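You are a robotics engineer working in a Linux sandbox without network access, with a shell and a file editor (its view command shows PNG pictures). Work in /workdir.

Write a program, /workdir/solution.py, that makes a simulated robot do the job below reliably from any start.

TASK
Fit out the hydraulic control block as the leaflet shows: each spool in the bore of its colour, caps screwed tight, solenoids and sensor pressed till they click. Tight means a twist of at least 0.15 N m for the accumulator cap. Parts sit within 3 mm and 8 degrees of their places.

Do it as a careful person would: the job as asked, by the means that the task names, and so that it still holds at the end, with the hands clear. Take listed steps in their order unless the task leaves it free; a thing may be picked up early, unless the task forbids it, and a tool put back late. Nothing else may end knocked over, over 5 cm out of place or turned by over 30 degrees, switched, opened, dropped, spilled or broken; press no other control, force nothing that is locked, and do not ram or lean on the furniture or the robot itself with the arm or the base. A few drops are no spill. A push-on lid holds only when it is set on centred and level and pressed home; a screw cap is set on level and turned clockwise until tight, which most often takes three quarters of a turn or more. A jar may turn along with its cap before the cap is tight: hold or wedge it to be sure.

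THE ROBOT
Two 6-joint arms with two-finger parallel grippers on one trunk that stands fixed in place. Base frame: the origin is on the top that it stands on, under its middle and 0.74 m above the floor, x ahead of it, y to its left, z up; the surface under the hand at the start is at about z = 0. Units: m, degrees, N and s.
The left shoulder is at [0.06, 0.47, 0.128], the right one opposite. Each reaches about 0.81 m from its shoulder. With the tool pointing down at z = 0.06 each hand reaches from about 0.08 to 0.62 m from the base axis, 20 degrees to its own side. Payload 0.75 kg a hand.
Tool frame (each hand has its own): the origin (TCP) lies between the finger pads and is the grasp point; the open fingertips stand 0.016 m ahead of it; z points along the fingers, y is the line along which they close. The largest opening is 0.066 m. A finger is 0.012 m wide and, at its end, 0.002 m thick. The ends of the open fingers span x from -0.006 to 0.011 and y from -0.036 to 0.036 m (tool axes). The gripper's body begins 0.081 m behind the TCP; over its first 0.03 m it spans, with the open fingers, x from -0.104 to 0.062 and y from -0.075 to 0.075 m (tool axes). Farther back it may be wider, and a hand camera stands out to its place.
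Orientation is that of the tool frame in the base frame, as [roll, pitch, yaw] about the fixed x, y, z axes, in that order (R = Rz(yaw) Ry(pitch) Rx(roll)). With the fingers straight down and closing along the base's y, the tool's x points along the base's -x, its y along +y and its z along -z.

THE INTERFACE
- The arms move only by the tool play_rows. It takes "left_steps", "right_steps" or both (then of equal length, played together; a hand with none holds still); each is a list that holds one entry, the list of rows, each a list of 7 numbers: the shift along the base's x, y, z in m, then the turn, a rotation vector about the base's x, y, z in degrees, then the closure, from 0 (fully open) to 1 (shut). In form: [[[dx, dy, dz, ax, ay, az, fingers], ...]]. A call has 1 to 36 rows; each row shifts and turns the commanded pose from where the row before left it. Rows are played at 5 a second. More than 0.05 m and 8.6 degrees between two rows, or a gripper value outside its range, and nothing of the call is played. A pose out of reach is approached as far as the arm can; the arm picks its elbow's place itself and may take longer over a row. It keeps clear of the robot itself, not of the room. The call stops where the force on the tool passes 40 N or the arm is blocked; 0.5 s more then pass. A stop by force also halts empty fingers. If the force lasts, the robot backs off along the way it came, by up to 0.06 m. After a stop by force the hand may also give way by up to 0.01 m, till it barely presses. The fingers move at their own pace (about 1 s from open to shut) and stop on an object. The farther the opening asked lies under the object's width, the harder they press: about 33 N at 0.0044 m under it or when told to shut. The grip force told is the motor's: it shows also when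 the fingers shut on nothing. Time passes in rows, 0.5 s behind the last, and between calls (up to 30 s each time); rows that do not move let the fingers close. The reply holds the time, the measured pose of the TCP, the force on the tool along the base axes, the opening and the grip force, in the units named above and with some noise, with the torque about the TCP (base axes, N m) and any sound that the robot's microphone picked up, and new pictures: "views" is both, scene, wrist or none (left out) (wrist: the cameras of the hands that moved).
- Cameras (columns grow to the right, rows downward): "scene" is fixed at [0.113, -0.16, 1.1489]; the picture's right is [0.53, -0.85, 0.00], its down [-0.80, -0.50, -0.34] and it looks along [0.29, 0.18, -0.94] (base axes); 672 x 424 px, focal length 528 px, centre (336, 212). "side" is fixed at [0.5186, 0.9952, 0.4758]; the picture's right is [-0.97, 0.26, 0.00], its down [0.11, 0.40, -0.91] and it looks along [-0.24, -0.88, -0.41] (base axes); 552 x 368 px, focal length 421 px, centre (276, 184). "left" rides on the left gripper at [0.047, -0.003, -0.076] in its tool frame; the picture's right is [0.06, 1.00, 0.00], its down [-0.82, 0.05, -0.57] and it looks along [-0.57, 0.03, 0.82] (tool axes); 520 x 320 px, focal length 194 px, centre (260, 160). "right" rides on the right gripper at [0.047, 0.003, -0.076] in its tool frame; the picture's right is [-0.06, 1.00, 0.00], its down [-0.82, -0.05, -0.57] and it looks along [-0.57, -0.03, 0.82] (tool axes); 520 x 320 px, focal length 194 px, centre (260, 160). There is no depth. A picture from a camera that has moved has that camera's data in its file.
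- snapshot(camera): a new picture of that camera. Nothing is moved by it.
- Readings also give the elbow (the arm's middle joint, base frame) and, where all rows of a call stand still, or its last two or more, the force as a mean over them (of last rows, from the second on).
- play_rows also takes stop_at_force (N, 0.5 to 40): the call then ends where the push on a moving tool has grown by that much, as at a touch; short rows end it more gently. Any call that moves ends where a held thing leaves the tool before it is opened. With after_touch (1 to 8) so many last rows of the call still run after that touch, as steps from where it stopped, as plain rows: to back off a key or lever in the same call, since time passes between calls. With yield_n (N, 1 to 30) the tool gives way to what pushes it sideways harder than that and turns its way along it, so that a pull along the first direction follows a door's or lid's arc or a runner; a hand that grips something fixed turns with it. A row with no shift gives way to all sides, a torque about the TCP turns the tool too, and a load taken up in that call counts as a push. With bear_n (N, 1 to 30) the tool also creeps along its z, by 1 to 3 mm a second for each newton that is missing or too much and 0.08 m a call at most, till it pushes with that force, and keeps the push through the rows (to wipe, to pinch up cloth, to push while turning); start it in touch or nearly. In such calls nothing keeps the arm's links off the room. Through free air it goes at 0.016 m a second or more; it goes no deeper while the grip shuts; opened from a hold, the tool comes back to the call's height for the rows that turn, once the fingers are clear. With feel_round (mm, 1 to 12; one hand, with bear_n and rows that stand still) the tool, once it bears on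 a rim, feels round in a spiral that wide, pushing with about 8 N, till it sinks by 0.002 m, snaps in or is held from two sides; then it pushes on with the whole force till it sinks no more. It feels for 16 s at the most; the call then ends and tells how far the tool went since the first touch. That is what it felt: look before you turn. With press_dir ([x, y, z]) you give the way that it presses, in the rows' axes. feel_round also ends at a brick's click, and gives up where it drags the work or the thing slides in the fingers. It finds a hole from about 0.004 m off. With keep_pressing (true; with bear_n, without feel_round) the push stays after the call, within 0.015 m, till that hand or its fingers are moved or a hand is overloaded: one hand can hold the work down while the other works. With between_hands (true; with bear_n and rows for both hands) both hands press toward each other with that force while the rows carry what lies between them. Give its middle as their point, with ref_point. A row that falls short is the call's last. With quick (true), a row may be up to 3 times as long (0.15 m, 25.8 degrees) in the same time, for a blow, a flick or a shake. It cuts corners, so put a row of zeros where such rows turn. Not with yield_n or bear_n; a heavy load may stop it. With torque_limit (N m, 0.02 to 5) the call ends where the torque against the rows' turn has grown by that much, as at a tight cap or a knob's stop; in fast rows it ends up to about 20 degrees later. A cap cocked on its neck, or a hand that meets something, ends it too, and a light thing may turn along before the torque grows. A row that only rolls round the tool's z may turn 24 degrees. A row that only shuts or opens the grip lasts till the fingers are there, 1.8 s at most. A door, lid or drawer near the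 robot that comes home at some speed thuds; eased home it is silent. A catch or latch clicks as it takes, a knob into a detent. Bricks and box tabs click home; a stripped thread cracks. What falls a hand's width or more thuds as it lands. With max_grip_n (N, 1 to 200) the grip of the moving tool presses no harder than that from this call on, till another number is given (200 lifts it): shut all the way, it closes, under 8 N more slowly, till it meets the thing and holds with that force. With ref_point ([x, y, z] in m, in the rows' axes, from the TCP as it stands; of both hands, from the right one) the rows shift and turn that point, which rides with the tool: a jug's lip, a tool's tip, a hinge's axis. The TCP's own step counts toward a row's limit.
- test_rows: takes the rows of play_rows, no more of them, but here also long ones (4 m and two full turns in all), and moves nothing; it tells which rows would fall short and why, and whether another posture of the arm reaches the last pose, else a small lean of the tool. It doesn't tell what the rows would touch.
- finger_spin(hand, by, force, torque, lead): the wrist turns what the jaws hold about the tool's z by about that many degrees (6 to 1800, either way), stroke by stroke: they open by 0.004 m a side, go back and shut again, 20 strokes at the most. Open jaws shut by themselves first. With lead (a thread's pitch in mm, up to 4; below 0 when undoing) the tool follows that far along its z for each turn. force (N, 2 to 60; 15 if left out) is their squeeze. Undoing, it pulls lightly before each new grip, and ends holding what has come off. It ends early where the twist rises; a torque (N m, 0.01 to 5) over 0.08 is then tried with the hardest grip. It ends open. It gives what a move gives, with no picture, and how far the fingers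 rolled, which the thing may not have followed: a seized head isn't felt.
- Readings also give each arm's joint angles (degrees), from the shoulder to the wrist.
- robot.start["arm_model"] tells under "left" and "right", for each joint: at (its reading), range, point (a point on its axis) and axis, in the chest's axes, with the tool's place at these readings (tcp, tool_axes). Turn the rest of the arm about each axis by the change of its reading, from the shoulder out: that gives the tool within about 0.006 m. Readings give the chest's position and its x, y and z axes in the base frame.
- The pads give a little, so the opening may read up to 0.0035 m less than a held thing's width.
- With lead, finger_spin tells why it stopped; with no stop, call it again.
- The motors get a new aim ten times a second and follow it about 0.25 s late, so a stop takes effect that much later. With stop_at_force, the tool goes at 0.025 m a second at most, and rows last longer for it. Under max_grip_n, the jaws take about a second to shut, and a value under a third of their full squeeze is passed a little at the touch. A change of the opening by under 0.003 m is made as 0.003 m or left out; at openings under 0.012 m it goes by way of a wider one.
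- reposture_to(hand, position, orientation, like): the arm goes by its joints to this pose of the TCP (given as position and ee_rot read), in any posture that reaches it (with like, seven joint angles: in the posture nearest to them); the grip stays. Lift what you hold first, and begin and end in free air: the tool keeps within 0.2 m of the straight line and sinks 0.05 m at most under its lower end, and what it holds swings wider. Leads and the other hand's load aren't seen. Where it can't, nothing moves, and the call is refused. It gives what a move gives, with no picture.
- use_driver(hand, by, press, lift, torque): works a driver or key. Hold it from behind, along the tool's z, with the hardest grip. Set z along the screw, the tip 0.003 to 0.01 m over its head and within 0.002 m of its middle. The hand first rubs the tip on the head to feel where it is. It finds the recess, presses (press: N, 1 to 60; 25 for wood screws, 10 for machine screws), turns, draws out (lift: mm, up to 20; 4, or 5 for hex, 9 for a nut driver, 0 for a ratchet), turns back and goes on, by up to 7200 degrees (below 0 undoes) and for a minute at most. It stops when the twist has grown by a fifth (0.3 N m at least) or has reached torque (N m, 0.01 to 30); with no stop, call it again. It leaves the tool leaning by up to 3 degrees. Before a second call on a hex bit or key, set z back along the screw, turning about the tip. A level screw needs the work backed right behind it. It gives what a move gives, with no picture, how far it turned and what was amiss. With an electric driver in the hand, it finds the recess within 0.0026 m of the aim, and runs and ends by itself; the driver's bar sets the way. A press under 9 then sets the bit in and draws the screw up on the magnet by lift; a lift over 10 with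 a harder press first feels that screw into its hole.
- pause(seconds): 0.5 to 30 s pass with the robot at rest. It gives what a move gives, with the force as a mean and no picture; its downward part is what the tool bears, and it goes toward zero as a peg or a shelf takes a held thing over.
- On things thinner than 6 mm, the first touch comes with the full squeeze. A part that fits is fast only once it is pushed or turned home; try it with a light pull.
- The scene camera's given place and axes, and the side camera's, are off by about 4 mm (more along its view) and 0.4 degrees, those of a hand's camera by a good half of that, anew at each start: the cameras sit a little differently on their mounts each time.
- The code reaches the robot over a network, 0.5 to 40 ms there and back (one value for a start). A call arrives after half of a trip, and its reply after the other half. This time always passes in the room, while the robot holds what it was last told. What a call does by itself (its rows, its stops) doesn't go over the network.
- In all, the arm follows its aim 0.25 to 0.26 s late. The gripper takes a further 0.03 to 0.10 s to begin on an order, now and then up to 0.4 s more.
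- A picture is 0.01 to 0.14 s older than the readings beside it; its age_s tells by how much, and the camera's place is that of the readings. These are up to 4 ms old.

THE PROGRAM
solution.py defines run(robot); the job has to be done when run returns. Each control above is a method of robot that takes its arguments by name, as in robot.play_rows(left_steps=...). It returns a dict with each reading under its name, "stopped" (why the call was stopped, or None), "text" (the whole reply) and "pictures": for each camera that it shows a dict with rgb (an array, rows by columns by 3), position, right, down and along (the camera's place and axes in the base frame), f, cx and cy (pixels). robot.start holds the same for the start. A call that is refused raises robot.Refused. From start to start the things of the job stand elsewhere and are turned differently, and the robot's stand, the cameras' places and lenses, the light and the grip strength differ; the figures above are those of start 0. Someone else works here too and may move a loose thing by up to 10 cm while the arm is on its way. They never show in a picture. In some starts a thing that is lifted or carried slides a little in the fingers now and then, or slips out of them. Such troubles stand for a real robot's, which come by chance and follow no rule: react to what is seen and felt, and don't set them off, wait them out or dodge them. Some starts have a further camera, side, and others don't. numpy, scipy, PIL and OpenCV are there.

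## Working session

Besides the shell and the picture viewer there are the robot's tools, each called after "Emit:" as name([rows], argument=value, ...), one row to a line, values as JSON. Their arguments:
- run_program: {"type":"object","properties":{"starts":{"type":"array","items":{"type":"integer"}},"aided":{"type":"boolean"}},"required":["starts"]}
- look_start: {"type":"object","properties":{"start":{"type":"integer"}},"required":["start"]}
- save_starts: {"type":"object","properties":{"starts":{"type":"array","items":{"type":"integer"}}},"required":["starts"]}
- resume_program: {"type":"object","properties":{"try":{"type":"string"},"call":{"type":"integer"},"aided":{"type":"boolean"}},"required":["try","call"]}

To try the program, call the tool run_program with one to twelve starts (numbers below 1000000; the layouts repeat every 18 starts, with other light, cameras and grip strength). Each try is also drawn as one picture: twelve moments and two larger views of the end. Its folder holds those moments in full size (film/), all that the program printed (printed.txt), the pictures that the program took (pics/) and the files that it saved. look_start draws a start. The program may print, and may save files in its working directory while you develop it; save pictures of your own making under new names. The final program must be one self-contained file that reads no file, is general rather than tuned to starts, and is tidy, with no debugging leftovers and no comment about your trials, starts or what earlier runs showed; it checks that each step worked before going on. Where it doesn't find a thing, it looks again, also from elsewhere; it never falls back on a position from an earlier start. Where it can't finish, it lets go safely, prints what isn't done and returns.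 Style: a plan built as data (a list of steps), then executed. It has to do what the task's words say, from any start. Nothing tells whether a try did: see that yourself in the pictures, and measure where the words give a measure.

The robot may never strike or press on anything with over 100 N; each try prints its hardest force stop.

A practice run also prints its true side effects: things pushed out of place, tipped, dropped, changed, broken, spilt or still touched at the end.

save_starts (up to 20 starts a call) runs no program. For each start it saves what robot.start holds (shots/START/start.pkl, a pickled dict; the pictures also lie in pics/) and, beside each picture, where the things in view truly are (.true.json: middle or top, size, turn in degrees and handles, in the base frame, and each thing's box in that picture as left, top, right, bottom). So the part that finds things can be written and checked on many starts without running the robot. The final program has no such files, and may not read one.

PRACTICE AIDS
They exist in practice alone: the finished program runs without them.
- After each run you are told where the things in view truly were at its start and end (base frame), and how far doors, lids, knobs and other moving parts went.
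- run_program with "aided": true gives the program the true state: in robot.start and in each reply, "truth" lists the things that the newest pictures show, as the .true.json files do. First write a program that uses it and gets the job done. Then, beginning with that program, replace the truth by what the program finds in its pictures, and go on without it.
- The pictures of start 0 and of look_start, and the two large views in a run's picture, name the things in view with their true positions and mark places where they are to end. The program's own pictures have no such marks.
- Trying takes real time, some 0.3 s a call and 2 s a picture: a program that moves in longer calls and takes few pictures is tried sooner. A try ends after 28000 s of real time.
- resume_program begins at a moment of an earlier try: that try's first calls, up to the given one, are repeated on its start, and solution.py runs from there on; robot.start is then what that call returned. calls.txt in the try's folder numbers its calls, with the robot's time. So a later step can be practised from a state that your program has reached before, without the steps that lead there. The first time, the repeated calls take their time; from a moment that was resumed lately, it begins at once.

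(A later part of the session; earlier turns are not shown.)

```bash
cd /workdir && cat src/i_plan.py src/j_cell.py dev.py
```

```text
# ---------------------------------------------------------------- ways to hold a part

LEANS = np.r_[0, np.outer([10, 20, 30, 38, 45, 52, 60, 75, 90, 110, 130, 145], [1, -1]).ravel()] * DEG
RESTING_PRICE, RETRY_PRICE = 4, 3
APPROACH = 30 * MM


@dataclass
class Stance:
    """A tool pose that has a part, which sits in the hand as `held`, at some place."""
    arm: Arm
    held: Part
    position: np.ndarray
    axes: np.ndarray
    gap: float
    cost: float

    @property
    def outward(self):
        """The way out of the zone round the arm's foot, or no way if the stance isn't in there."""
        inside = self.arm.radius(self.arm.kinematics.forward(self.arm.calibration.joints(self.position, self.axes))[0]) < FOOT_ZONE[0]
        return inside * unit((self.position - self.arm.kinematics.shoulder) * [1, 1, 0])

    def over(self, height):
        """The pose so far up the way out, which stays between the fingers."""
        way = UP + 0.6 * self.outward
        return self.position + height * unit(way - self.axes[:, 1] * (way @ self.axes[:, 1])), self.axes

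    def posture(self, height):
        return self.arm.calibration.joints(*self.over(height))

    def admitted(self):
        tight = replace(self, position=self.position - 2 * MM * self.outward)
        return not self.outward.any() or self.arm.admits([tight.posture(APPROACH * share) for share in (1, 0.5, 0, 0.5, 1)])

    def resembles(self, other):
        return np.linalg.norm(self.position - other.position) < 0.03 and np.linalg.norm(self.axes - other.axes) < 0.3

    def corrected(self, held):
        """The nearest stance that has the part at the same place although it sits in the hand like this."""
        place = self.held.moved(self.position, self.axes)
        axes = from_rotvec(np.cross(self.axes @ held.axis, place.axis)) @ self.axes
        return replace(self, held=held, position=place.centre - axes @ held.centre, axes=axes)


def cheapest(options):
    return min(filter(None, options), key=lambda option: option.cost, default=None)


def in_hand(kind, lean):
    """A part in the tool frame, taken so that the tool leans by this much when the part is upright.

    Fingers that come from its side reach beyond its axis, or they would squeeze it out."""
    axis = UP @ tool_axes(0, lean)
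    beyond = min(4.5 * MM, 0.18 * kind.width) * axis[0] * np.cross([0, 1, 0], axis)
    return Part(kind, PAD + beyond + (kind.length / 2 - kind.grip) * axis, axis)


def free_length(held):
    """How far the foot of a held part stands out beyond the fingers."""
    return ((finger_points(held.kind.width, 1) - held.point(0)) @ held.axis).min()


def strain(q, axes):
    """The price of a posture: far out, near the wrist's dead point or twisted, the arm is soft and less exact."""
    _, _, elbow, twist, bend, roll = q / DEG
    return ((max(45 - elbow, 0) / 15) ** 2 + (max(35 - bend, 0) / 15) ** 2 + (max(bend - 105, 0) / 15) ** 2
            + (twist / 60) ** 2 + (roll / 200) ** 2 + (axes[2, 1] / 0.2) ** 2 + 1 + axes[2, 2])


def best_stance(arm, held, part, solids, lift=0.0):
    """The cheapest stance that has the part at its place, or None. The room is judged `lift` higher."""
    across = unit(np.cross([0, 1, 0], held.axis))
    own = np.stack([across, np.cross(held.axis, across), held.axis], 1)
    options, frame = [], frame_about(part.axis)
    for turn in np.arange(0, 360, 10) * DEG:
        axes = frame @ rot_z(turn) @ own.T
        position = part.centre - axes @ held.centre
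        if abs(axes[2, 1]) < 0.4 and axes[2, 2] < -0.45:
            q = arm.solve(position + UP * lift, axes, 0.11)
            if q is not None and arm.solve(position + UP * 0.04, axes, 0.11) is not None:
                options.append((strain(q, axes), q, position, axes))
    best = None
    for spare, price in ((13 * MM, 0), (8 * MM, 1.5)) if options else ():
        gap = held.kind.width + spare
        shape = hand_shape(gap)
        for cost, q, position, axes in sorted(options, key=lambda option: option[0]):
            if best is not None and cost + price >= best.cost:
                break
            room = arm.room(q, shape, solids, 6 * MM)
            stance = Stance(arm, held, position, axes, gap, cost + price + 6 * (1 - room / (6 * MM)) ** 2)
            if room > 0.5 * MM and (best is None or stance.cost < best.cost) and stance.admitted():
                best = stance
    return best


def takes(arms, part, solids, leans=LEANS):
    """The stances to take a part in: the best for each arm and lean that works."""
    ways = [part, replace(part, axis=-part.axis)] if part.kind.reversible else [part]
    options = (cheapest(best_stance(arm, in_hand(part.kind, lean), way, solids) for way in ways) for arm in arms for lean in leans)
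    return list(filter(None, options))


def entry_depth(held):
    """How deep a held part is put into its bore before the fingers let it go."""
    return min(free_length(held) - 1.5 * MM, held.kind.entry)


def entry_stance(arm, held, mouth, solids):
    """The best stance that has a held part entered into the bore with this mouth, or None.

    The hand camera judges the place of the foot best when it looks along the part."""
    depth = entry_depth(held)
    if depth < min(3.5 * MM, held.kind.entry):
        return None
    stance = best_stance(arm, held, Part.entered(held.kind, mouth, depth), solids, 4 * MM)
    shallow = max(min(8.5 * MM, held.kind.entry) - depth, 0) / (1.5 * MM)
    sideways = np.cross(held.axis, unit(held.centre - arm.calibration.mount[0]))[1]
    far = max(arm.radius(mouth) - 0.48, 0) / 0.08
    return stance and replace(stance, cost=stance.cost + shallow ** 2 + 3 * sideways ** 2 + far ** 2)


@dataclass
class Move:
    """Take a part in this stance and enter it, or else rest it on the bench first for another grip."""
    part: Part
    take: Stance
    cost: float
    rest: Part = None


def resting_places(kind, arms, solids, near):
    """Places for a part on free patches of the bench, the roomiest and nearest first."""
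    points = plane_grid(np.arange(0.06, 0.56, 0.02), np.arange(-0.5, 0.51, 0.02), 6 * MM).reshape(-1, 3)
    points = points[[min(arm.radius(point) for arm in arms) > FOOT_ZONE[0] + 0.04 for point in points]]
    room = np.min([solid.distance(points) for solid in solids], 0) - np.hypot(kind.radius, kind.length / 2 * kind.lies)
    order = np.argsort(np.linalg.norm(points - near, axis=1) - 5 * np.minimum(room, 0.045))
    spots = []
    for point in points[order[room[order] > 0.012]]:
        if all(np.linalg.norm(point - spot) > 0.035 for spot in spots):
            spots.append(point)
    return spots


class Planner:
    """Finds how a part gets into one bore, if it can be by other stances than those tried before."""

    def __init__(self, arms, kind, mouth, solids, tried):
        self.arms, self.kind, self.mouth, self.solids, self.tried = arms, kind, mouth, solids, tried
        self.entries = {}

    def options(self, part):
        return [replace(take, cost=take.cost + RETRY_PRICE * sum(map(take.resembles, self.tried)))
                for take in takes(self.arms, part, self.solids(part))]

    def entry_cost(self, take):
        key = take.arm.hand, take.held.axis.tobytes()
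        if key not in self.entries:
            stance = entry_stance(take.arm, take.held, self.mouth, self.solids(None))
            self.entries[key] = np.inf if stance is None else stance.cost
        return self.entries[key]

    def direct(self, part, options):
        return cheapest(Move(part, take, take.cost + self.entry_cost(take)) for take in options if self.entry_cost(take) < np.inf)

    def by_rest(self, part, options):
        solids, best = self.solids(part), None
        lying = self.kind.lies or part.axis[2] < -0.7
        leans = np.array([-45, -38, -52] if lying else [0, 10, 20]) * DEG
        axes = [heading(a) for a in np.arange(0, 360, 30) * DEG] if lying else [UP]
        options = sorted(options, key=lambda take: take.cost)
        for number, spot in enumerate(resting_places(self.kind, self.arms, solids, self.mouth * [0.8, 0.5, 0])[:60] if options else ()):
            for rest in (Part.resting(self.kind, *spot[:2], axis) for axis in axes):
                onward = self.direct(rest, takes(self.arms, rest, solids, leans))
                for take in options if onward else ():
                    cost = take.cost + onward.cost + RESTING_PRICE
                    if best is not None and cost >= best.cost:
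                        break
                    put = best_stance(take.arm, take.held, rest, solids)
                    best = cheapest([best, put and Move(part, take, cost + put.cost, rest)])
            if best is not None and best.cost < options[0].cost + RESTING_PRICE + 1 + 0.2 * number:
                break
        return best

    def plan(self, parts):
        """The cheapest move for any of these parts, or None."""
        options = {part: self.options(part) for part in parts}
        best = cheapest(self.direct(part, options[part]) for part in parts)
        for part in sorted((p for p in parts if options[p]), key=lambda p: cheapest(options[p]).cost):
            if best is None or (best.rest is None and best.cost > cheapest(options[part]).cost + RESTING_PRICE + 2):
                best = cheapest([best, self.by_rest(part, options[part])])
        return best

# ---------------------------------------------------------------- the work cell

# Ways to look at a point: the tool's tilt in degrees and the row of the picture that shows the point.
GLANCES = ((0, 70), (20, 70), (45, 70), (0, 130), (0, 190), (-20, 130))


def nearest_first(start, postures):
    left, tour = list(postures), [start]
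    while left:
        tour.append(left.pop(int(np.argmin([np.abs(q - tour[-1]).max() for q in left]))))
    return tour[1:]


def block_tour(arm, block, solids, count, seed):
    """Postures, as unlike as can be, from which the hand camera sees the block."""
    rng = np.random.default_rng(seed)
    shape, found = hand_shape(OPENING), []
    for _ in range(500):
        spot = on_block(block, [0.01, rng.uniform(-0.05, 0.05), BLOCK_TOP])
        azimuth, tilt, distance, row = rng.uniform([-np.pi, 0, 0.15, 60], [np.pi, 42 * DEG, 0.25, 100])
        q = arm.solve(*arm.aim(spot, azimuth, tilt, distance, row))
        if q is not None and arm.room(q, shape, solids) > 0.03:
            found.append(q)
    if len(found) <= count:
        return found
    scaled, chosen = found / np.std(found, 0), [0]
    while len(chosen) < count:
        chosen.append(np.linalg.norm(scaled[:, None] - scaled[chosen], axis=-1).min(1).argmax())
    return [found[i] for i in chosen]


def bench_tour(arm, solids, swing=0.0):
    """Postures from which the hand camera sees the arm's half of the bench."""
    shape, found = hand_shape(OPENING), []
    for radius, tilt in ((0.19, -12), (0.3, -3), (0.4, 5), (0.48, 20)):
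        for waist in (-50, -20, 10, 40, 68):
            azimuth = (waist * DEG - swing) * arm.kinematics.signs[0]
            spot = arm.kinematics.shoulder * [1, 1, 0] + radius * heading(azimuth)
            options = (arm.solve(spot + UP * z, tool_axes(azimuth, tilt * DEG)) for z in (0.19, 0.24, 0.3))
            q = next((q for q in options if q is not None and arm.room(q, shape, solids) > 0.025), None)
            if q is not None and abs(spot[1]) < 0.66:
                found.append(q)
    return found


def lookouts(arm, point, solids, count, distances, taken=()):
    """Postures that show a point from close by and from directions unlike each other and those of the views taken."""
    shape, options = hand_shape(OPENING), []
    for azimuth, (tilt, row), distance in product(np.arange(0, 360, 30) * DEG, GLANCES, distances):
        position, axes = arm.aim(point, azimuth, tilt * DEG, distance, row)
        q = arm.solve(position, axes)
        if q is not None:
            eye = arm.calibration.camera(position, axes)[0]
            options.append((q, eye, strain(q, axes) + distance / 0.03 + (-4 if ground_under(point) else 3) * unit(eye - point)[2]))
    if not options:
        return []
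    postures, eyes, costs = map(np.array, zip(*options))
    sights = (eyes - point) / np.linalg.norm(eyes - point, axis=1, keepdims=True)
    costs += 20 * blocked(eyes, point + 0.03 * sights, solids)
    seen, chosen = [unit(view.position - point) for view in taken], []
    while len(chosen) < count and np.isfinite(costs).any():
        alike = sum(12 * np.clip((sights @ sight - 0.6) / 0.4, 0, 1) ** 2 for sight in seen)
        best = np.argmin(costs + alike + np.abs(postures - ([arm.joints] + chosen)[-1]).max(1))
        costs[best] = np.inf
        if arm.room(postures[best], shape, solids + [CLUTTER]) > 8 * MM:
            chosen.append(postures[best])
            seen.append(sights[best])
    return chosen


class Cell:
    """The robot and what it knows of the things around it."""

    def __init__(self, robot):
        self.link = Link(robot)
        self.arms = [Arm(self.link, hand) for hand in HANDS]
        self.tall = robot_solids([arm.kinematics.shoulder for arm in self.arms])
        self.block, self.trays, self.casts = None, [], {}
        self.loose, self.fitted, self.close_ups = {}, {}, []
        self.margin = 25 * MM

    def mouth(self, bore):
        return on_block(self.block, BORES[bore])

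    def solids(self, without=None):
        parts = (part for part in (*self.loose, *self.fitted.values()) if part is not without)
        return self.tall + self.trays + [solid for part in parts for solid in part.solids()]

    def move(self, arm, q):
        shape, solids = hand_shape(arm.gap, arm.load), self.solids()
        way = arm.route(q, shape, solids, self.margin) or arm.route(q, shape, solids, self.margin / 2)
        if way is None:
            raise NoWay(f"there is no free way for the {arm.hand} arm")
        arm.follow(way)

    def park(self, arm):
        q = arm.kinematics.inverse(arm.kinematics.shoulder * [1, 0.96, 0] + [0.27, 0, 0.2], tool_axes(0))
        if np.abs(q - arm.joints).max() > 5 * DEG:
            self.move(arm, q)

    def travel(self, arm, q):
        """Takes one arm to a posture, with the other one out of the way."""
        for other in self.arms:
            if other is not arm:
                self.park(other)
        self.move(arm, q)

    def tour(self, arm, postures):
        """Pictures from those of the postures that the arm can get to."""
        arm.grip(OPENING)
        views = []
        for q in nearest_first(arm.joints, postures):
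            try:
                self.travel(arm, q)
            except NoWay:
                continue
            views.append(arm.look())
        return views

    def labelled(self, view, ground):
        label_pixels(view, self.casts[view.hand])
        if ground:
            return hide_all_but_top(view, self.block, self.fitted.values())
        return hide_furniture(view, self.tall, self.trays, self.fitted.values())

    def nearest_arm(self, point):
        return min(self.arms, key=lambda arm: arm.radius(point))

    def spot_block(self):
        """The block's rough pose, as most of the cameras agree on it."""
        views = [View.of(picture) for picture in self.link.robot.start["pictures"].values()]
        for arm in self.arms:
            self.park(arm)
        views += [View.of(self.link.call("snapshot", camera=camera)["pictures"][camera])
                  for camera in self.link.robot.start["pictures"] if camera not in HANDS]
        for arm in (None, *self.arms):
            if arm is not None:
                postures = (arm.solve(np.array([x, 0.3 * arm.kinematics.shoulder[1], 0.27]), tool_axes(0)) for x in (0.2, 0.35))
                views += self.tour(arm, [q for q in postures if q is not None])
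            poses = np.array([pose for pose in map(find_block, views) if pose is not None]).reshape(-1, 3)
            agree = (np.abs(poses[:, None] - poses) < [0.035, 0.035, 0.25]).all(-1)
            if agree.sum(1).max(initial=0) >= 2:
                return np.median(poses[agree[agree.sum(1).argmax()]], 0)
        raise Trouble("the block wasn't found")

    def prepare(self):
        """Finds the block, calibrates the arms on it and maps the bench."""
        robot, views = self.tall, []
        self.block = self.spot_block()
        for seed in range(3):
            self.tall = robot + block_solids(self.block) + [leaflet_solid(self.block[0] + 0.14, self.block[1], 0, 0.8)]
            for arm in self.arms:
                views += self.tour(arm, block_tour(arm, self.block, self.solids() + [CLUTTER], 12, seed))
            self.block, fixes, misses = calibrate({arm.hand: arm.calibration for arm in self.arms}, self.block, views)
            P('cal', self.block, len(fixes), misses)  # dev
            if all(sum(fix.view.hand == hand and miss < 5 for fix, miss in zip(fixes, misses)) >= 7 for hand in HANDS):
                break
        else:
            raise Trouble("the arms couldn't be calibrated on the block")
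        for arm in self.arms[::-1]:
            views += self.tour(arm, bench_tour(arm, self.solids() + [CLUTTER]))
        self.casts = {hand: colour_cast([view for view in views if view.hand == hand]) for hand in HANDS}
        for view in views:
            label_pixels(view, self.casts[view.hand])
        self.trays = find_trays(views, self.block)
        self.tall = robot + block_solids(self.block) + (find_backdrop(views, self.block) or self.tall[-1:])
        self.margin = 12 * MM
        self.update(views, *self.bench)

    @property
    def bench(self):
        """The corners of the area where parts are looked for."""
        return np.array([-0.05, -0.68]), np.array([self.block[0] + 0.33, 0.68])

    def update(self, views, low, high, ground=0.0, kinds=tuple(KINDS.values())):
        """Takes the loose parts between two corners, on the bench or on the block, from these views. Returns those found."""
        views = [self.labelled(view, ground) for view in views]
        for part in list(self.loose):
            inside = ground_under(part.centre) == ground and ((part.centre[:2] > low) & (part.centre[:2] < high)).all()
            if inside and part.kind in kinds and best_views(views, part.centre):
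                del self.loose[part]
        for view, part in product(views, self.loose):
            hide_part(view, part)
        found = dict(find_parts(views, low - 0.01, high + 0.01, ground, self.trays, kinds))
        P('   found', '; '.join('%s %s z%.2f s%.2f' % (p.kind.name, (p.centre * 1e3).round(), p.axis[2], s) for p, s in found.items()))  # dev
        if ground:
            fits = [settle(part, views) for part in list(found)[:3]]
            P('   on top', [((p.centre * 1e3).round(1), p.axis, round(f)) for p, f in fits], [(t['name'], t['centre'], t.get('tilt')) for t in last_truth() if t.get('centre', [0, 0, 0])[2] > 0.077 and 'tilt' in t])  # dev
            found = {part: 1.0 for part, fit in sorted(fits, key=lambda fit: -fit[1])[:1] if fit > 27}
        self.loose.update(found)
        return list(found)

    def inspect(self, arm, point, reach, count, kind):
        """Looks closely round a point of the bench for any parts, or of the block for one of a kind. Returns those found."""
        distances, ground = np.array([0.09, 0.12, 0.15]) + reach, ground_under(point)
        self.close_ups = self.tour(arm, lookouts(arm, point, self.solids(), count + (ground > 0), distances))
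        kinds = (kind,) if ground else tuple(KINDS.values())
        return self.update(self.close_ups, point[:2] - reach, point[:2] + reach, ground, kinds) if self.close_ups else []

    def survey(self, swing):
        views = [view for arm in self.arms for view in self.tour(arm, bench_tour(arm, self.solids() + [CLUTTER], swing))]
        self.update(views, *self.bench)

# ======== dev only
import pickle, base64, zlib, traceback
np.set_printoptions(precision=2,suppress=True,linewidth=200)
STATE=None;DEVPLAN=None;BUDGET=1250
class Rec:
    """wraps the robot and logs all calls"""
    def __init__(s,robot): s.r=robot; s.start=robot.start; s.Refused=robot.Refused; s.log=[]; s.states={}
    def __getattr__(s,n):
        def f(**k):
            if sum(l[0]!='test_rows' for l in s.log)>BUDGET: raise KeyError('budget')
            r=getattr(s.r,n)(**k)
            s.log.append((n,'',k,{**r,'pictures':{c:{a:b for a,b in p.items() if a!='rgb'} for c,p in r.get('pictures',{}).items()}}))
            ex={a:b for a,b in r.items() if not a.startswith(('left_','right_','chest','left joints','right joints')) and a not in('text','pictures','truth','time_s','camera','stops so far') and b}
            if ex and n not in('snapshot','test_rows'): P('     !',n,str(ex)[:400])
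            return r
        return f
    def save(s): pickle.dump((s.start,s.log),open('log.pkl','wb'));pickle.dump(s.states,open('states.pkl','wb'))
OUT=None;REC=None;T0=time.time()
def P(*a):
    global OUT
    OUT=OUT or open('out.txt','w');print('%4d'%len(REC.log),*a,file=OUT,flush=True)
def lean_of(h): return round(float(np.degrees(np.arctan2(-h.axis[0],-h.axis[2]))),1)
def last_truth(): return next((r.get('truth') for n,_,_,r in REC.log[::-1] if n=='snapshot'),None) or []
def truth_in_hand(arm,h):
    p,R=arm.pose;T=[t for t in last_truth() if h.kind.name in t['name']]
    if not T: return ''
    t=min(T,key=lambda t:np.linalg.norm(t['centre']-p));return 'true %s tilt %s (mine %.0f)'%((np.array(t['centre'])-p)@R*1e3,t.get('tilt'),np.degrees(np.arccos((R@h.axis)[2])))
def truth_near(arm,x):
    arm.look();return [(t['name'],((np.array(t['centre'])-x)*1e3).round(1).tolist(),t.get('tilt')) for t in last_truth() if 'centre' in t and np.hypot(*(t['centre']-x)[:2])<0.025]
def block_check(cell,arm,bore):
    v=arm.look();f=fine_fix(v,cell.block)
    if f is None: return 'no fix'
    b=v.position+v.axes@f.axes.T@(BORES[bore]-f.position);return 'fix %d %s'%(f.points,(b-cell.mouth(bore))*1e3)
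def dump(job):
    c=job.cell;so=lambda s:(s.centre,s.axes,s.half,s.rounding);pa=lambda p:(p.kind.name,p.centre,p.axis)
    return dict(steps=list(job.steps),block=c.block,tall=[so(s) for s in c.tall],trays=[so(s) for s in c.trays],casts=c.casts,loose=[(pa(p),s) for p,s in c.loose.items()],
      fitted={b:pa(p) for b,p in c.fitted.items()},arms=[(a.calibration.errors,a.calibration.mount,a.command,a.closure,dict(a.kinematics.__dict__)) for a in c.arms],cams=list(c.link.robot.start['pictures']))
def restore(job,d):
    c=job.cell;pa=lambda p:Part(KINDS[p[0]],*p[1:])
    job.steps=d['steps'];c.block=d['block'];c.tall=[Solid(*s) for s in d['tall']];c.trays=[Solid(*s) for s in d['trays']];c.casts=d['casts'];c.margin=12*MM
    c.loose={pa(p):s for p,s in d['loose']};c.fitted={b:pa(p) for b,p in d['fitted'].items()}
    for a,(e,m,cmd,cl,k) in zip(c.arms,d['arms']): a.kinematics.__dict__.update(k);a.calibration.set(e);a.calibration.mount=m;a.command=cmd;a.closure=cl
def checkpoint(job):
    REC.states[len(REC.log)]=dump(job);P('==',job.steps[0],'t%.0f real%.0f'%(job.cell.link.reply['time_s'],time.time()-T0));REC.save()
def run(robot):
    global REC
    REC=Rec(robot)
    if STATE:
        d,s0=pickle.loads(zlib.decompress(base64.b64decode(STATE)));REC.start={**s0,**{k:v for k,v in robot.start.items() if k not in('pictures','arm_model')}}
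    try:
        job=Job(REC,DEVPLAN or PLAN)
        if STATE: restore(job,d);job.steps=list(DEVPLAN or job.steps)
        else: job.cell.prepare()
        experiment(job)
    except Exception: P(traceback.format_exc()[-1200:]);print('EXC')
    finally: REC.save()
def experiment(job): job.work();job.finish();P('DONE real%.0f'%(time.time()-T0));print('DONE')
```

```bash
cd /workdir && cat ed.py rl.py so.sh build.py lint.py && W=220 ./so.sh 024_start10 1255 1304 | cut -c1-220 && grep -h -A0 "rolled to\|twist\|! play_rows.*torque" runs/024_start8/out.txt | cut -c1-200
```

```text
def edit(p,*pairs):
    s=open(p).read()
    for a,b in pairs:
        assert s.count(a)==1,(p,a,s.count(a))
        s=s.replace(a,b)
    open(p,'w').write(s)
def between(p,a,b):
    s=open(p).read();i=s.index(a);return s[i:s.index(b,i)] if b else s[i:]
"""offline helpers for runs made with dev.py"""
exec(open('/workdir/t_dbg.py').read().split("if __name__=='__main__':\n    ims")[0])
exec(open('/workdir/dev.py').read().split("def run(robot)")[0])
from PIL import Image
def P(*a): print(*a)
class Run:
    def __init__(s,name):
        s.dir=glob.glob(f'/workdir/runs/{name}*')[0];s.start,s.log=pickle.load(open(s.dir+'/log.pkl','rb'));s.states=pickle.load(open(s.dir+'/states.pkl','rb'))
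        s.files=sorted(glob.glob(s.dir+'/pics/*.png'))
    def job(s,call):
        class R: start=s.start;Refused=KeyError
        j=Job(R,PLAN);k=max([k for k in s.states if k<=call] or [min(s.states)]);restore(j,s.states[k]);j.cell.link.reply=s.reply(call);return j
    def reply(s,call): return next((r for n,_,_,r in s.log[:call][::-1] if 'left_position' in r),s.start)
    def snaps(s,a=0,b=9999): return [i+1 for i,(n,_,k,r) in enumerate(s.log) if n=='snapshot' and k['camera'] in HANDS and a<=i+1<=b]
    def pic(s,call):
        h=s.log[call-1][2]['camera'];o=[i for i in s.snaps() if s.log[i-1][2]['camera']==h];F=[f for f in s.files if f.endswith(f'_{h}.png')]
        F.sort(key=lambda f:int(f.split('/')[-1].split('_')[0]));return np.array(Image.open(F[len(F)-len(o)+o.index(call)]).convert('RGB'))
    def view(s,call,job=None):
        j=job or s.job(call);n,_,k,r=s.log[call-1];h=k['camera'];a=j.cell.arms[HANDS.index(h)];j.cell.link.reply=s.reply(call)
        j.cell.link.call=lambda *x,**y:{'pictures':{h:{**r['pictures'][h],'rgb':s.pic(call)}}}
        v=j.cell.labelled(a.look(),0);v.arm=a;v.job=j;v.truth=r.get('truth');return v

def zoom(v,parts,c=None,size=240,r=0.028):
    c=parts[0].centre if c is None else c;u=v.project(c);k=size/2/(v.f*r/((c-v.position)@v.axes[:,2]))
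    g=(np.stack(np.meshgrid(np.arange(size),np.arange(size)),-1)-size/2)/k+u
    im=(255*(sample(np.ascontiguousarray(v.rgb),g,cv2.INTER_CUBIC)/255)**0.7).astype('u1')
    for p,col in zip(parts,[(255,0,255),(0,255,255),(255,255,0)]*9):
        for x in (v.project(edge_points(p,v.position)[0])-u)*k+size/2: cv2.circle(im,tuple((x*8).astype(int).tolist()),5,col,-1,cv2.LINE_AA,3)
    return im
def lab(v): return replace(v,rgb=PAL[v.labels].astype('u1'))
def pairs(V,parts,c=None,size=130,r=0.035): return [np.vstack([zoom(v,[],parts[0].centre if c is None else c,size,r),zoom(lab(v),parts,c,size,r)]) for v in V]
def show(name,a,b):
    r=Run(name);j=r.job(a)
    for c in range(a,b+1):
        n,_,k,rep=r.log[c-1]
        if 'left_position' not in rep: print(c,n,k.get('camera',''));continue
        j.cell.link.reply=rep;hand='left' if 'left_steps' in k or k.get('hand')=='left' else 'right';arm=j.cell.arms[HANDS.index(hand)]
        rows=k.get(hand+'_steps',[[]])[0]
        print(c,n[:4],hand[0],len(rows),'pos',(arm.pose[0]*1e3).round(1),'q',(arm.joints/DEG).round(1),'F',arm.read('ft_force'),'gap',arm.gap, 'sum',(np.sum(rows,0)[:3]*1e3).round(1) if len(rows) else '',rep.get('heard',''))
#!/bin/bash
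# so.sh RUN [from] [to]
awk -v a=${2:-0} -v b=${3:-99999} '($1 ~ /^[0-9]+$/) && $1>=a && $1<=b' runs/$1*/out.txt | sed "s/np.float64//g; s/array//g; s/  */ /g; s/; the commanded pose is now the measured one.*//" | cut -c1-${W:-260}
"""build.py [--final] [--from RUN CALL] tails..."""
import sys,glob,pickle,base64,zlib,numpy as np
a=sys.argv[1:];src=''.join(open(f).read() for f in sorted(glob.glob('src/*.py')))
if a[:1]==['--final']: src=''.join(l for l in src.splitlines(True) if not l.rstrip().endswith('# dev'))
else:
    src+=open('dev.py').read()
    if a[:1]==['--from']:
        d=pickle.load(open(f'runs/{a[1]}/states.pkl','rb'))[int(a[2])];s0=pickle.load(open(f'runs/{a[1]}/log.pkl','rb'))[0]
        s0={'arm_model':s0['arm_model'],'pictures':{c:{**p,'rgb':np.zeros((2,2,3),'u1')} for c,p in s0['pictures'].items()}}
        src+='STATE=%r\n'%base64.b64encode(zlib.compress(pickle.dumps((d,s0))));a=a[3:]
    for f in a: src+=open(f).read()
open('solution.py','w').write(src)
compile(src,'solution.py','exec')
"""undefined and unused names in the final build"""
import ast,glob,builtins,symtable,re
src=''.join(open(f).read() for f in sorted(glob.glob('src/*.py')))
src=''.join(l for l in src.splitlines(True) if not l.rstrip().endswith('# dev'))
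top=symtable.symtable(src,'s','exec');defined={s.get_name() for s in top.get_symbols() if s.is_assigned() or s.is_imported()}
def walk(t):
    for s in t.get_symbols():
        n=s.get_name()
        if s.is_global() and s.is_referenced() and n not in defined and not hasattr(builtins,n): print('undefined',n,'in',t.get_name())
        if t.get_type()=='function' and s.is_local() and not s.is_referenced() and False and not any(n in [x.get_name() for x in c.get_symbols()] for c in t.get_children()): print('unused local',n,'in',t.get_name())
    for c in t.get_children(): walk(c)
walk(top)
tree=ast.parse(src);attrs={n.attr for n in ast.walk(tree) if isinstance(n,ast.Attribute) and isinstance(n.ctx,ast.Load)};names={n.id for n in ast.walk(tree) if isinstance(n,ast.Name) and isinstance(n.ctx,ast.Load)}
for n in sorted(defined-names-{'run'}): print('unused global',n)
own=set()
for c in ast.walk(tree):
    if isinstance(c,ast.ClassDef):
        for f in c.body:
            n=f.name if isinstance(f,ast.FunctionDef) else f.target.id if isinstance(f,ast.AnnAssign) else f.targets[0].id if isinstance(f,ast.Assign) else None
            own.add(n)
            if n and not n.startswith('__') and n not in attrs: print('unused member',c.name,n)
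stored={n.attr for n in ast.walk(tree) if isinstance(n,ast.Attribute) and isinstance(n.ctx,ast.Store)}
for n in stored-attrs: print('attr never read',n)
for n in ast.walk(tree):
    if isinstance(n,ast.Attribute) and isinstance(n.ctx,ast.Load) and n.attr not in own|stored:
        b=n.value;b=b.id if isinstance(b,ast.Name) else b.attr if isinstance(b,ast.Attribute) else None
        if b in('self','cell','arm','stance','take','part','kind','view','held','planner','move','job','link','calibration','kinematics'): print('unknown attr',b,n.attr,n.lineno)
print(len(src.splitlines()),'lines, longest',max(map(len,src.splitlines())))
1258 found sensor [440. -60. 9.] z-0.00 s0.81
1258 plan ('left', 'sensor', ([440., -60., 9.]), -38.0, (4.5), None)
1262 grip: polish [ 0.01 -0.24 -0.65] miss [ 2.25 -0.22 3.09]
1263 miss [ 2.13 0.46 -0.36]
1265 TROUBLE there is no free way for the left arm
1269 held [-2.14 -0. 19.46] -40.0 -> [-2.26 0. 20.51] -39.7 fit 38 
1272 == ('put in', 'sensor', 'sensor') t2754 real3965
1272 plan ('left', 'sensor', ([440., -40., 10.]), -52.0, (5.8), None)
1277 found sensor [440. -38. 9.] z-0.00 s0.87
1277 plan ('left', 'sensor', ([440., -38., 9.]), -52.0, (6.2), None)
1281 grip: polish [ 0.05 -0.3 -0.13] miss [-0.94 -0.44 1.57]
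1282 miss [-1.62 -0.76 1.79]
1287 held [-0.98 0. 18.46] -53.5 -> [-1.24 -0.27 19. ] -53.5 fit 37 
1292 down 5.0 [ 0.66 -0.07 -3.69]
1293 down 13.0 [ 0.64 0.89 -11.64]
1297 truth []
1297 == ('press home', 'sensor', 'sensor') t2806 real4033
1302 ! play_rows {'heard': 'snap'}
1302 press 10 left -0.0 [ 0.88 0.45 -0.1 ] [-0.3, 0.3, 6.0]
1304 DONE real4060
 290     twist [0.08 0.07]
 292     rolled to 150 [ 0.55 -1.02 -0.52] 0.0288
--
 301     rolled to 150 [ 0.37 -0.4  -0.95] 0.0284
--
 308     twist [0.1  0.04]
 310     rolled to 150 [ 0.27 -0.21 -0.95] 0.0288
--
 318      ! play_rows {'stopped': 'stopped in row 36 (right hand): the torque grew by the amount asked; the commanded pose is now the measured one', 'stopped in row 36 (right hand)': 'the torque grew 
 318     rolled to 33 [ 0.89 -0.19 -1.74] 0.0288
--
 327     twist [0.33 0.36 0.21 0.23]
--
 360     rolled to 149 [ 0.65 -0.19 -0.79] 0.0288
--
 367     twist [0.09 0.08]
 369     rolled to 150 [ 0.89  0.62 -0.32] 0.0288
--
 378     rolled to 150 [-0.16 -1.22 -0.68] 0.0284
--
 387     rolled to 149 [0.76 1.46 0.45] 0.0288
--
 396     twist [0.22 0.26 0.16 0.2 ]
```

```bash
cd /workdir && cat t_plan2.py t_find2.py t_top.py | cut -c1-260; grep -n "TRAY_TOP\|\.holds(\|\.width\|raised\|CLUTTER" src/*.py | cut -c1-170
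```

```text
exec(open('rl.py').read())
exec(open('t_find2.py').read().split("if __name__")[0].split('\n',1)[1])
def simulate(j):
    c=j.cell;o=[];n=[0]
    def adm(self,path): n[0]+=1;return min(self.radius(self.kinematics.forward(q)[0])-0.03*abs(self.kinematics.forward(q)[1][:,1]@unit((self.kinematics.forward(q)[0]-self.kinematics.shoulder)*[1,1,0])) for q in path)>0.125
    Arm.admits=adm
    while j.steps:
        act,kn,bore=j.steps[0];k=KINDS[kn];txt=kn[:3]+':'
        if act=='put in':
          for _ in range(3):
            t=time.time();pl=j.planner(k,bore);parts=j.candidates(k);m=pl.plan(parts) or j.clearing(parts,bore);t=time.time()-t
            if m is None: txt+='NONE%s'%[p.centre[:2] for p in parts];break
            txt+='%s%s%d/%.0f'%('' if m.part.kind==k else '['+m.part.kind.name+']',m.take.arm.hand[0],lean_of(m.take.held),m.cost)+('(%.0fs)'%t if t>5 else '');del c.loose[m.part]
            if m.rest is None: txt+='d%.0f'%(entry_depth(m.take.held)*1e3);break
            c.loose[m.rest]=1;txt+='>'
          if k.seat: c.fitted[bore]=Part.entered(k,c.mouth(bore),k.seat)
          o.append(txt)
        del j.steps[0]
    print('  ',' '.join(o),'asks',n[0])
for s in sys.argv[1:]:
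    r,j,V=survey(f'022_start{s}');j.steps=list(PLAN);j.cell.loose=dict(find_parts(V,*j.cell.bench,0,j.cell.trays,KINDS.values()));t=time.time();print(s);simulate(j);print('   %.0fs'%(time.time()-t))
exec(open('rl.py').read())
from collections import Counter
WANT=Counter(s[1] for s in PLAN if s[0]=='put in')
def survey(name):
    r=Run(name);k=min(r.states);j=r.job(k);V=[r.view(c,j) for c in r.snaps(0,k)];return r,j,V
if __name__=='__main__':
  for s in sys.argv[2:]:
    r,j,V=survey(f'{sys.argv[1]}_start{s}');t=time.time();F=find_parts(V,*j.cell.bench,0,j.cell.trays,KINDS.values());c=Counter(p.kind.name for p,_ in F)
    print(s,'%.0fs'%(time.time()-t),'missing',dict(WANT-c),'extra',dict(c-WANT))
    print('    ','; '.join('%s %s z%.1f s%.2f'%(p.kind.name[:7],(p.centre[:2]*1e3).round(),p.axis[2],sh) for p,sh in F if sh<0.5 or p.kind.name in('cap','piston','strainer') or c[p.kind.name]>WANT[p.kind.name]))
exec(open('rl.py').read())
def raw(r,c,j=None):
    j=j or r.job(c);j.cell.labelled=lambda v,*a:label_pixels(v,j.cell.casts[v.hand]);return r.view(c,j)
def releases(name):
    r=Run(name);step=None
    for l in open(r.dir+'/out.txt').read().splitlines():
        w=l.split()
        if len(w)>1 and w[1]=='==': step=eval(l[l.index('('):l.index(')')+1])
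        if len(w)>1 and w[1]=='truth' and step[0]=='put in':
            c=int(w[0]);j=r.job(c-1);yield r,c,step,raw(r,c,j)
if __name__=='__main__':
    ims=[]
    for s in map(int,sys.argv[1:]):
        for r,c,step,v in releases(f'022_start{s}'):
            cell=v.job.cell;m=cell.mouth(step[2]);hide_all_but_top(v,cell.block,cell.fitted.values())
            ims.append(np.vstack([zoom(v,[],m,110,0.045),zoom(lab(v),[],m,110,0.045)]))
    r=Run('022_start0')
    for c in (1113,1115,1117,1119,1121):
        v=raw(r,c);cell=v.job.cell;hide_all_but_top(v,cell.block,[]);m=on_block(cell.block,[0,0.05,BLOCK_TOP]);ims.append(np.vstack([zoom(v,[],m,110,0.06),zoom(lab(v),[],m,110,0.06)]))
    mont(ims,14)
src/c_space.py:30:CLUTTER = Solid.standing(0.4, 0, 0, (1, 1), 55 * MM)
src/d_arm.py:85:        return self.closure == 1 and -4 * MM < self.gap - kind.width < 1.5 * MM
src/d_arm.py:163:        command, above = self.command, self.raised(path[0], 0.2)[-1]
src/d_arm.py:225:    def raised(self, q, height):
src/d_arm.py:242:            up, down = self.raised(start, height), self.raised(goal, height)[::-1]
src/d_arm.py:245:            legs = (across, solids + [CLUTTER], margin), (up[1:], solids, ends[0]), (down[:-1], solids, ends[1])
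src/g_bench.py:4:TRAY_HALF, TRAY_TOP = np.array([88, 117]) * MM, 12 * MM
src/g_bench.py:36:    local = plane_grid(np.arange(-0.2, 0.2, step), np.arange(-0.52, 0.52, step), TRAY_TOP)
src/g_bench.py:41:    return [Solid.standing(*on_block(block, local.reshape(-1, 3)[i])[:2], block[2], TRAY_HALF, TRAY_TOP)
src/h_find.py:141:    low, high = (-0.7 * part.kind.length, 0) if ground else (0, TRAY_TOP)
src/i_plan.py:56:    beyond = min(4.5 * MM, 0.18 * kind.width) * axis[0] * np.cross([0, 1, 0], axis)
src/i_plan.py:62:    return ((finger_points(held.kind.width, 1) - held.point(0)) @ held.axis).min()
src/i_plan.py:86:        gap = held.kind.width + spare
src/j_cell.py:66:        if arm.room(postures[best], shape, solids + [CLUTTER]) > 8 * MM:
src/j_cell.py:154:                views += self.tour(arm, block_tour(arm, self.block, self.solids() + [CLUTTER], 12, seed))
src/j_cell.py:162:            views += self.tour(arm, bench_tour(arm, self.solids() + [CLUTTER]))
src/j_cell.py:202:        views = [view for arm in self.arms for view in self.tour(arm, bench_tour(arm, self.solids() + [CLUTTER], swing))]
src/k_job.py:136:        if arm.holds(part.kind):
src/k_job.py:153:            if not arm.holds(arm.load.kind):
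src/k_job.py:208:            if arm.holds(kind):
src/k_job.py:265:        low, raised, high = (arm.rolled(stance.posture(height), -STROKE) for height in (0, 6 * MM, APPROACH))
src/k_job.py:272:            if not arm.holds(kind):
src/k_job.py:289:            arm.follow(ramp(arm.joints, raised, 7.5 * DEG))
src/k_job.py:321:            if arm.load and not arm.holds(arm.load.kind):
```

```bash
cd /workdir && cat t_ent.py | cut -c1-240; python3 t_ent.py 024 | cut -c1-250 | head -70
```

```text
import sys,glob,re,collections
tot=collections.Counter();bad=collections.Counter()
for f in sorted(glob.glob(f'runs/{sys.argv[1]}_start*/out.txt')):
    step=None;att=[];L=open(f).read().splitlines()+['0 == (0,0,0)']
    for l in L:
        w=l.split()
        if len(w)<2: continue
        if w[1]=='==':
            if step and step[0]=='put in' and att:
                k=step[1].split()[-1] if 'spool' in step[1] else step[1];tot[k]+=1
                n=[a for a in att if a]
                if len(n)>1 or any(len(a)>4 for a in n):
                    bad[k]+=len(n)>1;print(f[5:-8],c0,step[1:],arm,' || '.join(' '.join('%s:%s'%x for x in a) for a in n)[:330])
            step=eval(l[l.index('('):l.index(')')+1]);att=[];c0=w[0]
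        if w[1]=='plan' and w[2]!='None': arm=w[2][2]+' '+re.findall(r'\]\), (\S+),',l.replace('np.float64',''))[0]
        if w[1] in('held','enter'): att.append([])
        if w[1]=='down': att[-1].append((w[2][:-2],','.join('%.1f'%float(x) for x in l[l.index('[')+1:l.index(']')].split())))
print(tot,bad)
024_start0 610 ('gold spool', 'gold') r -10.0 5:-0.2,0.1,-1.4 5:0.1,0.3,-2.0 5:0.1,0.2,-2.8 || 5:-0.1,-0.3,-2.9 5:-0.3,-0.4,-7.8 11:-0.7,-0.6,-7.6 11:-0.8,-0.5,-5.9 11:-0.5,-0.7,-12.8
024_start10 926 ('solenoid', 'gold') r -38.0 7:1.2,-0.3,-2.5 7:1.9,0.4,-2.5 7:2.5,1.5,-2.7 || 7:-0.1,0.8,-2.5 7:0.7,1.6,-2.7 7:2.1,2.2,-2.5 || 7:-2.1,-0.1,-3.4 7:-2.5,0.9,-4.8 7:-2.6,1.1,-8.9
024_start11 655 ('blue spool', 'blue') l -20.0 5:-1.2,0.7,-2.1 5:-0.9,0.2,-0.5 5:-0.4,-0.4,-3.9 11:-0.7,-0.4,-9.1 11:-0.5,-0.1,-15.6
024_start11 865 ('solenoid', 'gold') r -60.0 7:0.4,0.3,-3.4 7:-0.3,0.6,-4.3 7:-0.4,0.6,-4.3 || 7:-0.0,0.1,-3.9 7:-0.5,0.6,-4.3 7:-0.7,0.4,-4.4 || 7:1.9,-1.7,-2.3 7:2.4,-0.9,-2.0 7:2.4,-0.6,-1.9 || 7:-1.0,0.8,-4.5 7:-1.0,0.5,-4.7 7:-1.1,0.5,-4.8 || 7:
024_start12 124 ('accumulator spring', 'left accumulator') l -10.0 5:0.8,0.3,-1.9 5:0.8,0.1,-2.2 5:0.7,0.5,-7.0 10:0.4,1.2,-7.7 10:0.3,2.0,-9.1
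024_start12 554 ('red spool', 'red') l -10.0 5:0.4,-0.1,-2.4 5:0.7,-0.8,-2.4 5:1.0,-1.0,-2.0 || 5:0.0,0.2,-1.8 5:-0.1,0.1,-3.5 11:-0.6,0.2,-11.8
024_start12 619 ('blue spool', 'blue') r -10.0 5:-0.3,0.6,-3.1 5:-0.1,0.8,-2.8 5:-0.3,0.6,-3.0 || 5:-0.4,-0.6,-4.6 11:-0.7,-0.5,-9.7
024_start14 172 ('piston', 'left accumulator') l -20.0 5:1.3,-0.9,0.4 5:0.8,-1.4,-1.6 5:0.8,-1.4,-1.6 || 5:0.3,0.9,-4.2 8:0.5,0.9,-9.8
024_start14 534 ('valve spring', 'blue') l -20.0 5:0.3,0.7,-0.2 5:0.7,0.3,-0.3 5:1.5,-0.6,1.5 || 5:-1.2,0.9,0.6 5:-1.5,2.4,-3.0 5:-1.4,2.6,-3.5 10:-1.4,3.0,-4.9 10:-0.9,3.0,-8.2 10:-0.9,2.8,-7.0 || 5:0.5,2.0,-3.5 10:0.4,1.8,-6.4 10:-0.1,2.0,-10.1
024_start14 742 ('blue spool', 'blue') l -20.0 5:0.9,0.6,-2.8 5:0.6,0.5,-3.8 11:0.3,0.9,-4.8 11:-0.3,1.4,-8.6 11:-0.0,1.5,-14.5
024_start15 519 ('blue spool', 'blue') l -20.0 5:0.5,0.2,-0.2 5:-0.4,0.1,-2.8 5:-0.1,0.1,-4.6 11:-0.0,0.1,-4.2 11:-0.2,0.2,-11.1
024_start16 516 ('red spool', 'red') r -20.0 5:0.0,-0.1,-2.1 5:-0.1,-0.4,-2.2 5:-0.5,-0.2,-1.6 || 5:0.4,0.5,3.1 5:-0.5,-0.5,-1.4 5:-0.9,-1.1,-6.8 11:-1.0,-1.2,-9.2 11:-0.5,-1.2,-10.6
024_start17 146 ('accumulator spring', 'right accumulator') l -20.0 5:0.4,-1.5,-1.2 5:-0.1,-2.8,-1.7 5:-0.2,-3.1,-1.9 || 5:-0.0,0.2,-0.6 5:-0.2,0.1,-0.5 5:0.2,-1.1,-1.5 || 5:-2.4,-0.3,0.6 5:-1.8,0.1,-0.8 5:-0.3,-0.5,-1.0 || 5:2.2,-2.0,0.9 5:3.1,-1.3,
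024_start17 765 ('solenoid', 'blue') r -60.0 7:0.8,1.4,-2.2 7:1.1,1.7,-2.2 7:1.3,1.6,-2.1 || 7:0.3,1.3,-2.0 7:0.8,1.6,-2.0 7:0.8,1.9,-2.2 || 7:-1.6,1.1,-2.2 7:-1.1,1.3,-2.1 7:-0.3,2.1,-2.3 || 7:3.1,1.2,6.2 7:3.7,1.6,6.1 7:5.0,2.5,6.2 || 7:0.2,-0.2,-2
024_start8 428 ('valve spring', 'green') r -38.0 5:0.3,-0.3,0.4 5:0.3,-0.3,-0.0 5:0.4,-0.2,-0.2 || 5:0.3,1.0,1.2 5:0.3,0.9,1.0 5:0.3,0.8,0.8 || 5:2.2,-0.7,1.1 5:2.2,-0.6,1.1 5:1.5,-0.6,0.2 || 5:-1.2,1.2,0.8 5:-1.2,1.0,0.5 5:-0.9,0.9,0.0 || 5:1.8,1.5,
024_start8 583 ('red spool', 'red') r -20.0 5:0.4,-0.1,-0.2 5:0.2,-0.4,-0.4 5:-0.0,-0.5,-0.5 || 5:-0.3,-0.8,-0.8 5:-0.3,-1.1,-4.2 11:-0.4,-1.4,-8.1 11:-0.3,-1.4,-9.2 11:-0.3,-1.6,-14.4
024_start8 618 ('green spool', 'green') r 30.0 5:-0.6,0.6,-2.7 5:-0.1,0.8,-3.2 5:0.5,0.5,-6.8 11:0.4,0.4,-8.3 11:0.4,0.6,-10.7
024_start8 691 ('gold spool', 'gold') r -38.0 5:0.9,0.4,-0.1 5:0.9,0.5,-0.1 5:0.8,0.5,-0.1 || 5:0.8,0.2,-0.9 5:0.8,0.5,-1.0 5:0.8,0.6,-1.1 || 5:2.4,-0.7,-1.5 5:2.6,-0.6,-2.0 5:2.6,-0.5,-2.0 || 5:-1.1,0.9,-3.3 11:-1.1,0.7,-3.4 11:-1.7,-0.7,-13.1
024_start8 740 ('solenoid', 'red') r -45.0 7:-0.2,0.2,-3.0 7:-0.1,0.2,-3.0 7:-0.2,0.0,-3.1 || 7:-0.2,-0.4,-3.6 7:-0.2,-0.3,-3.6 7:-0.6,-0.4,-3.9 || 7:2.0,-0.9,-2.3 7:2.1,-0.8,-2.3 7:2.2,-0.6,-2.3 || 7:-0.9,0.6,-3.7 7:-0.9,0.6,-3.7 7:-1.0,0.5,-3.9 || 
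024_start8 807 ('solenoid', 'green') r -45.0 7:-0.1,-0.3,-3.6 7:-0.1,-0.3,-3.5 7:-0.5,-0.6,-4.0 || 7:0.6,-0.3,-2.8 7:0.3,-0.3,-2.8 7:-0.4,-0.2,-3.6 || 7:2.2,-1.9,-1.9 7:2.1,-1.8,-1.9 7:2.2,-1.5,-1.7 || 7:-1.0,-0.0,-4.0 7:-0.9,-0.1,-4.0 7:-1.1,-0.3,-4
024_start9 717 ('gold spool', 'gold') r -10.0 5:0.7,-0.2,-1.4 5:0.4,-0.2,-1.8 5:0.0,-0.2,-2.1 || 5:-0.2,-0.3,-2.6 5:-0.3,-0.7,-6.4 11:-0.4,-0.8,-10.5
024_start9 786 ('solenoid', 'green') r -60.0 7:0.5,0.2,-3.3 7:-0.3,0.7,-3.9 7:-0.5,0.7,-4.0 || 7:-0.4,0.5,-7.6
024_start9 827 ('solenoid', 'blue') r -60.0 7:-0.4,-0.2,-3.7 7:-0.6,-0.2,-3.9 7:-0.8,-0.3,-4.0 || 7:-0.9,-0.7,-7.7
Counter({'solenoid': 53, 'valve spring': 48, 'spool': 48, 'accumulator spring': 25, 'cap': 25, 'piston': 24, 'strainer': 11, 'sensor': 2}) Counter({'spool': 7, 'solenoid': 7, 'valve spring': 2, 'accumulator spring': 1, 'piston': 1})
```

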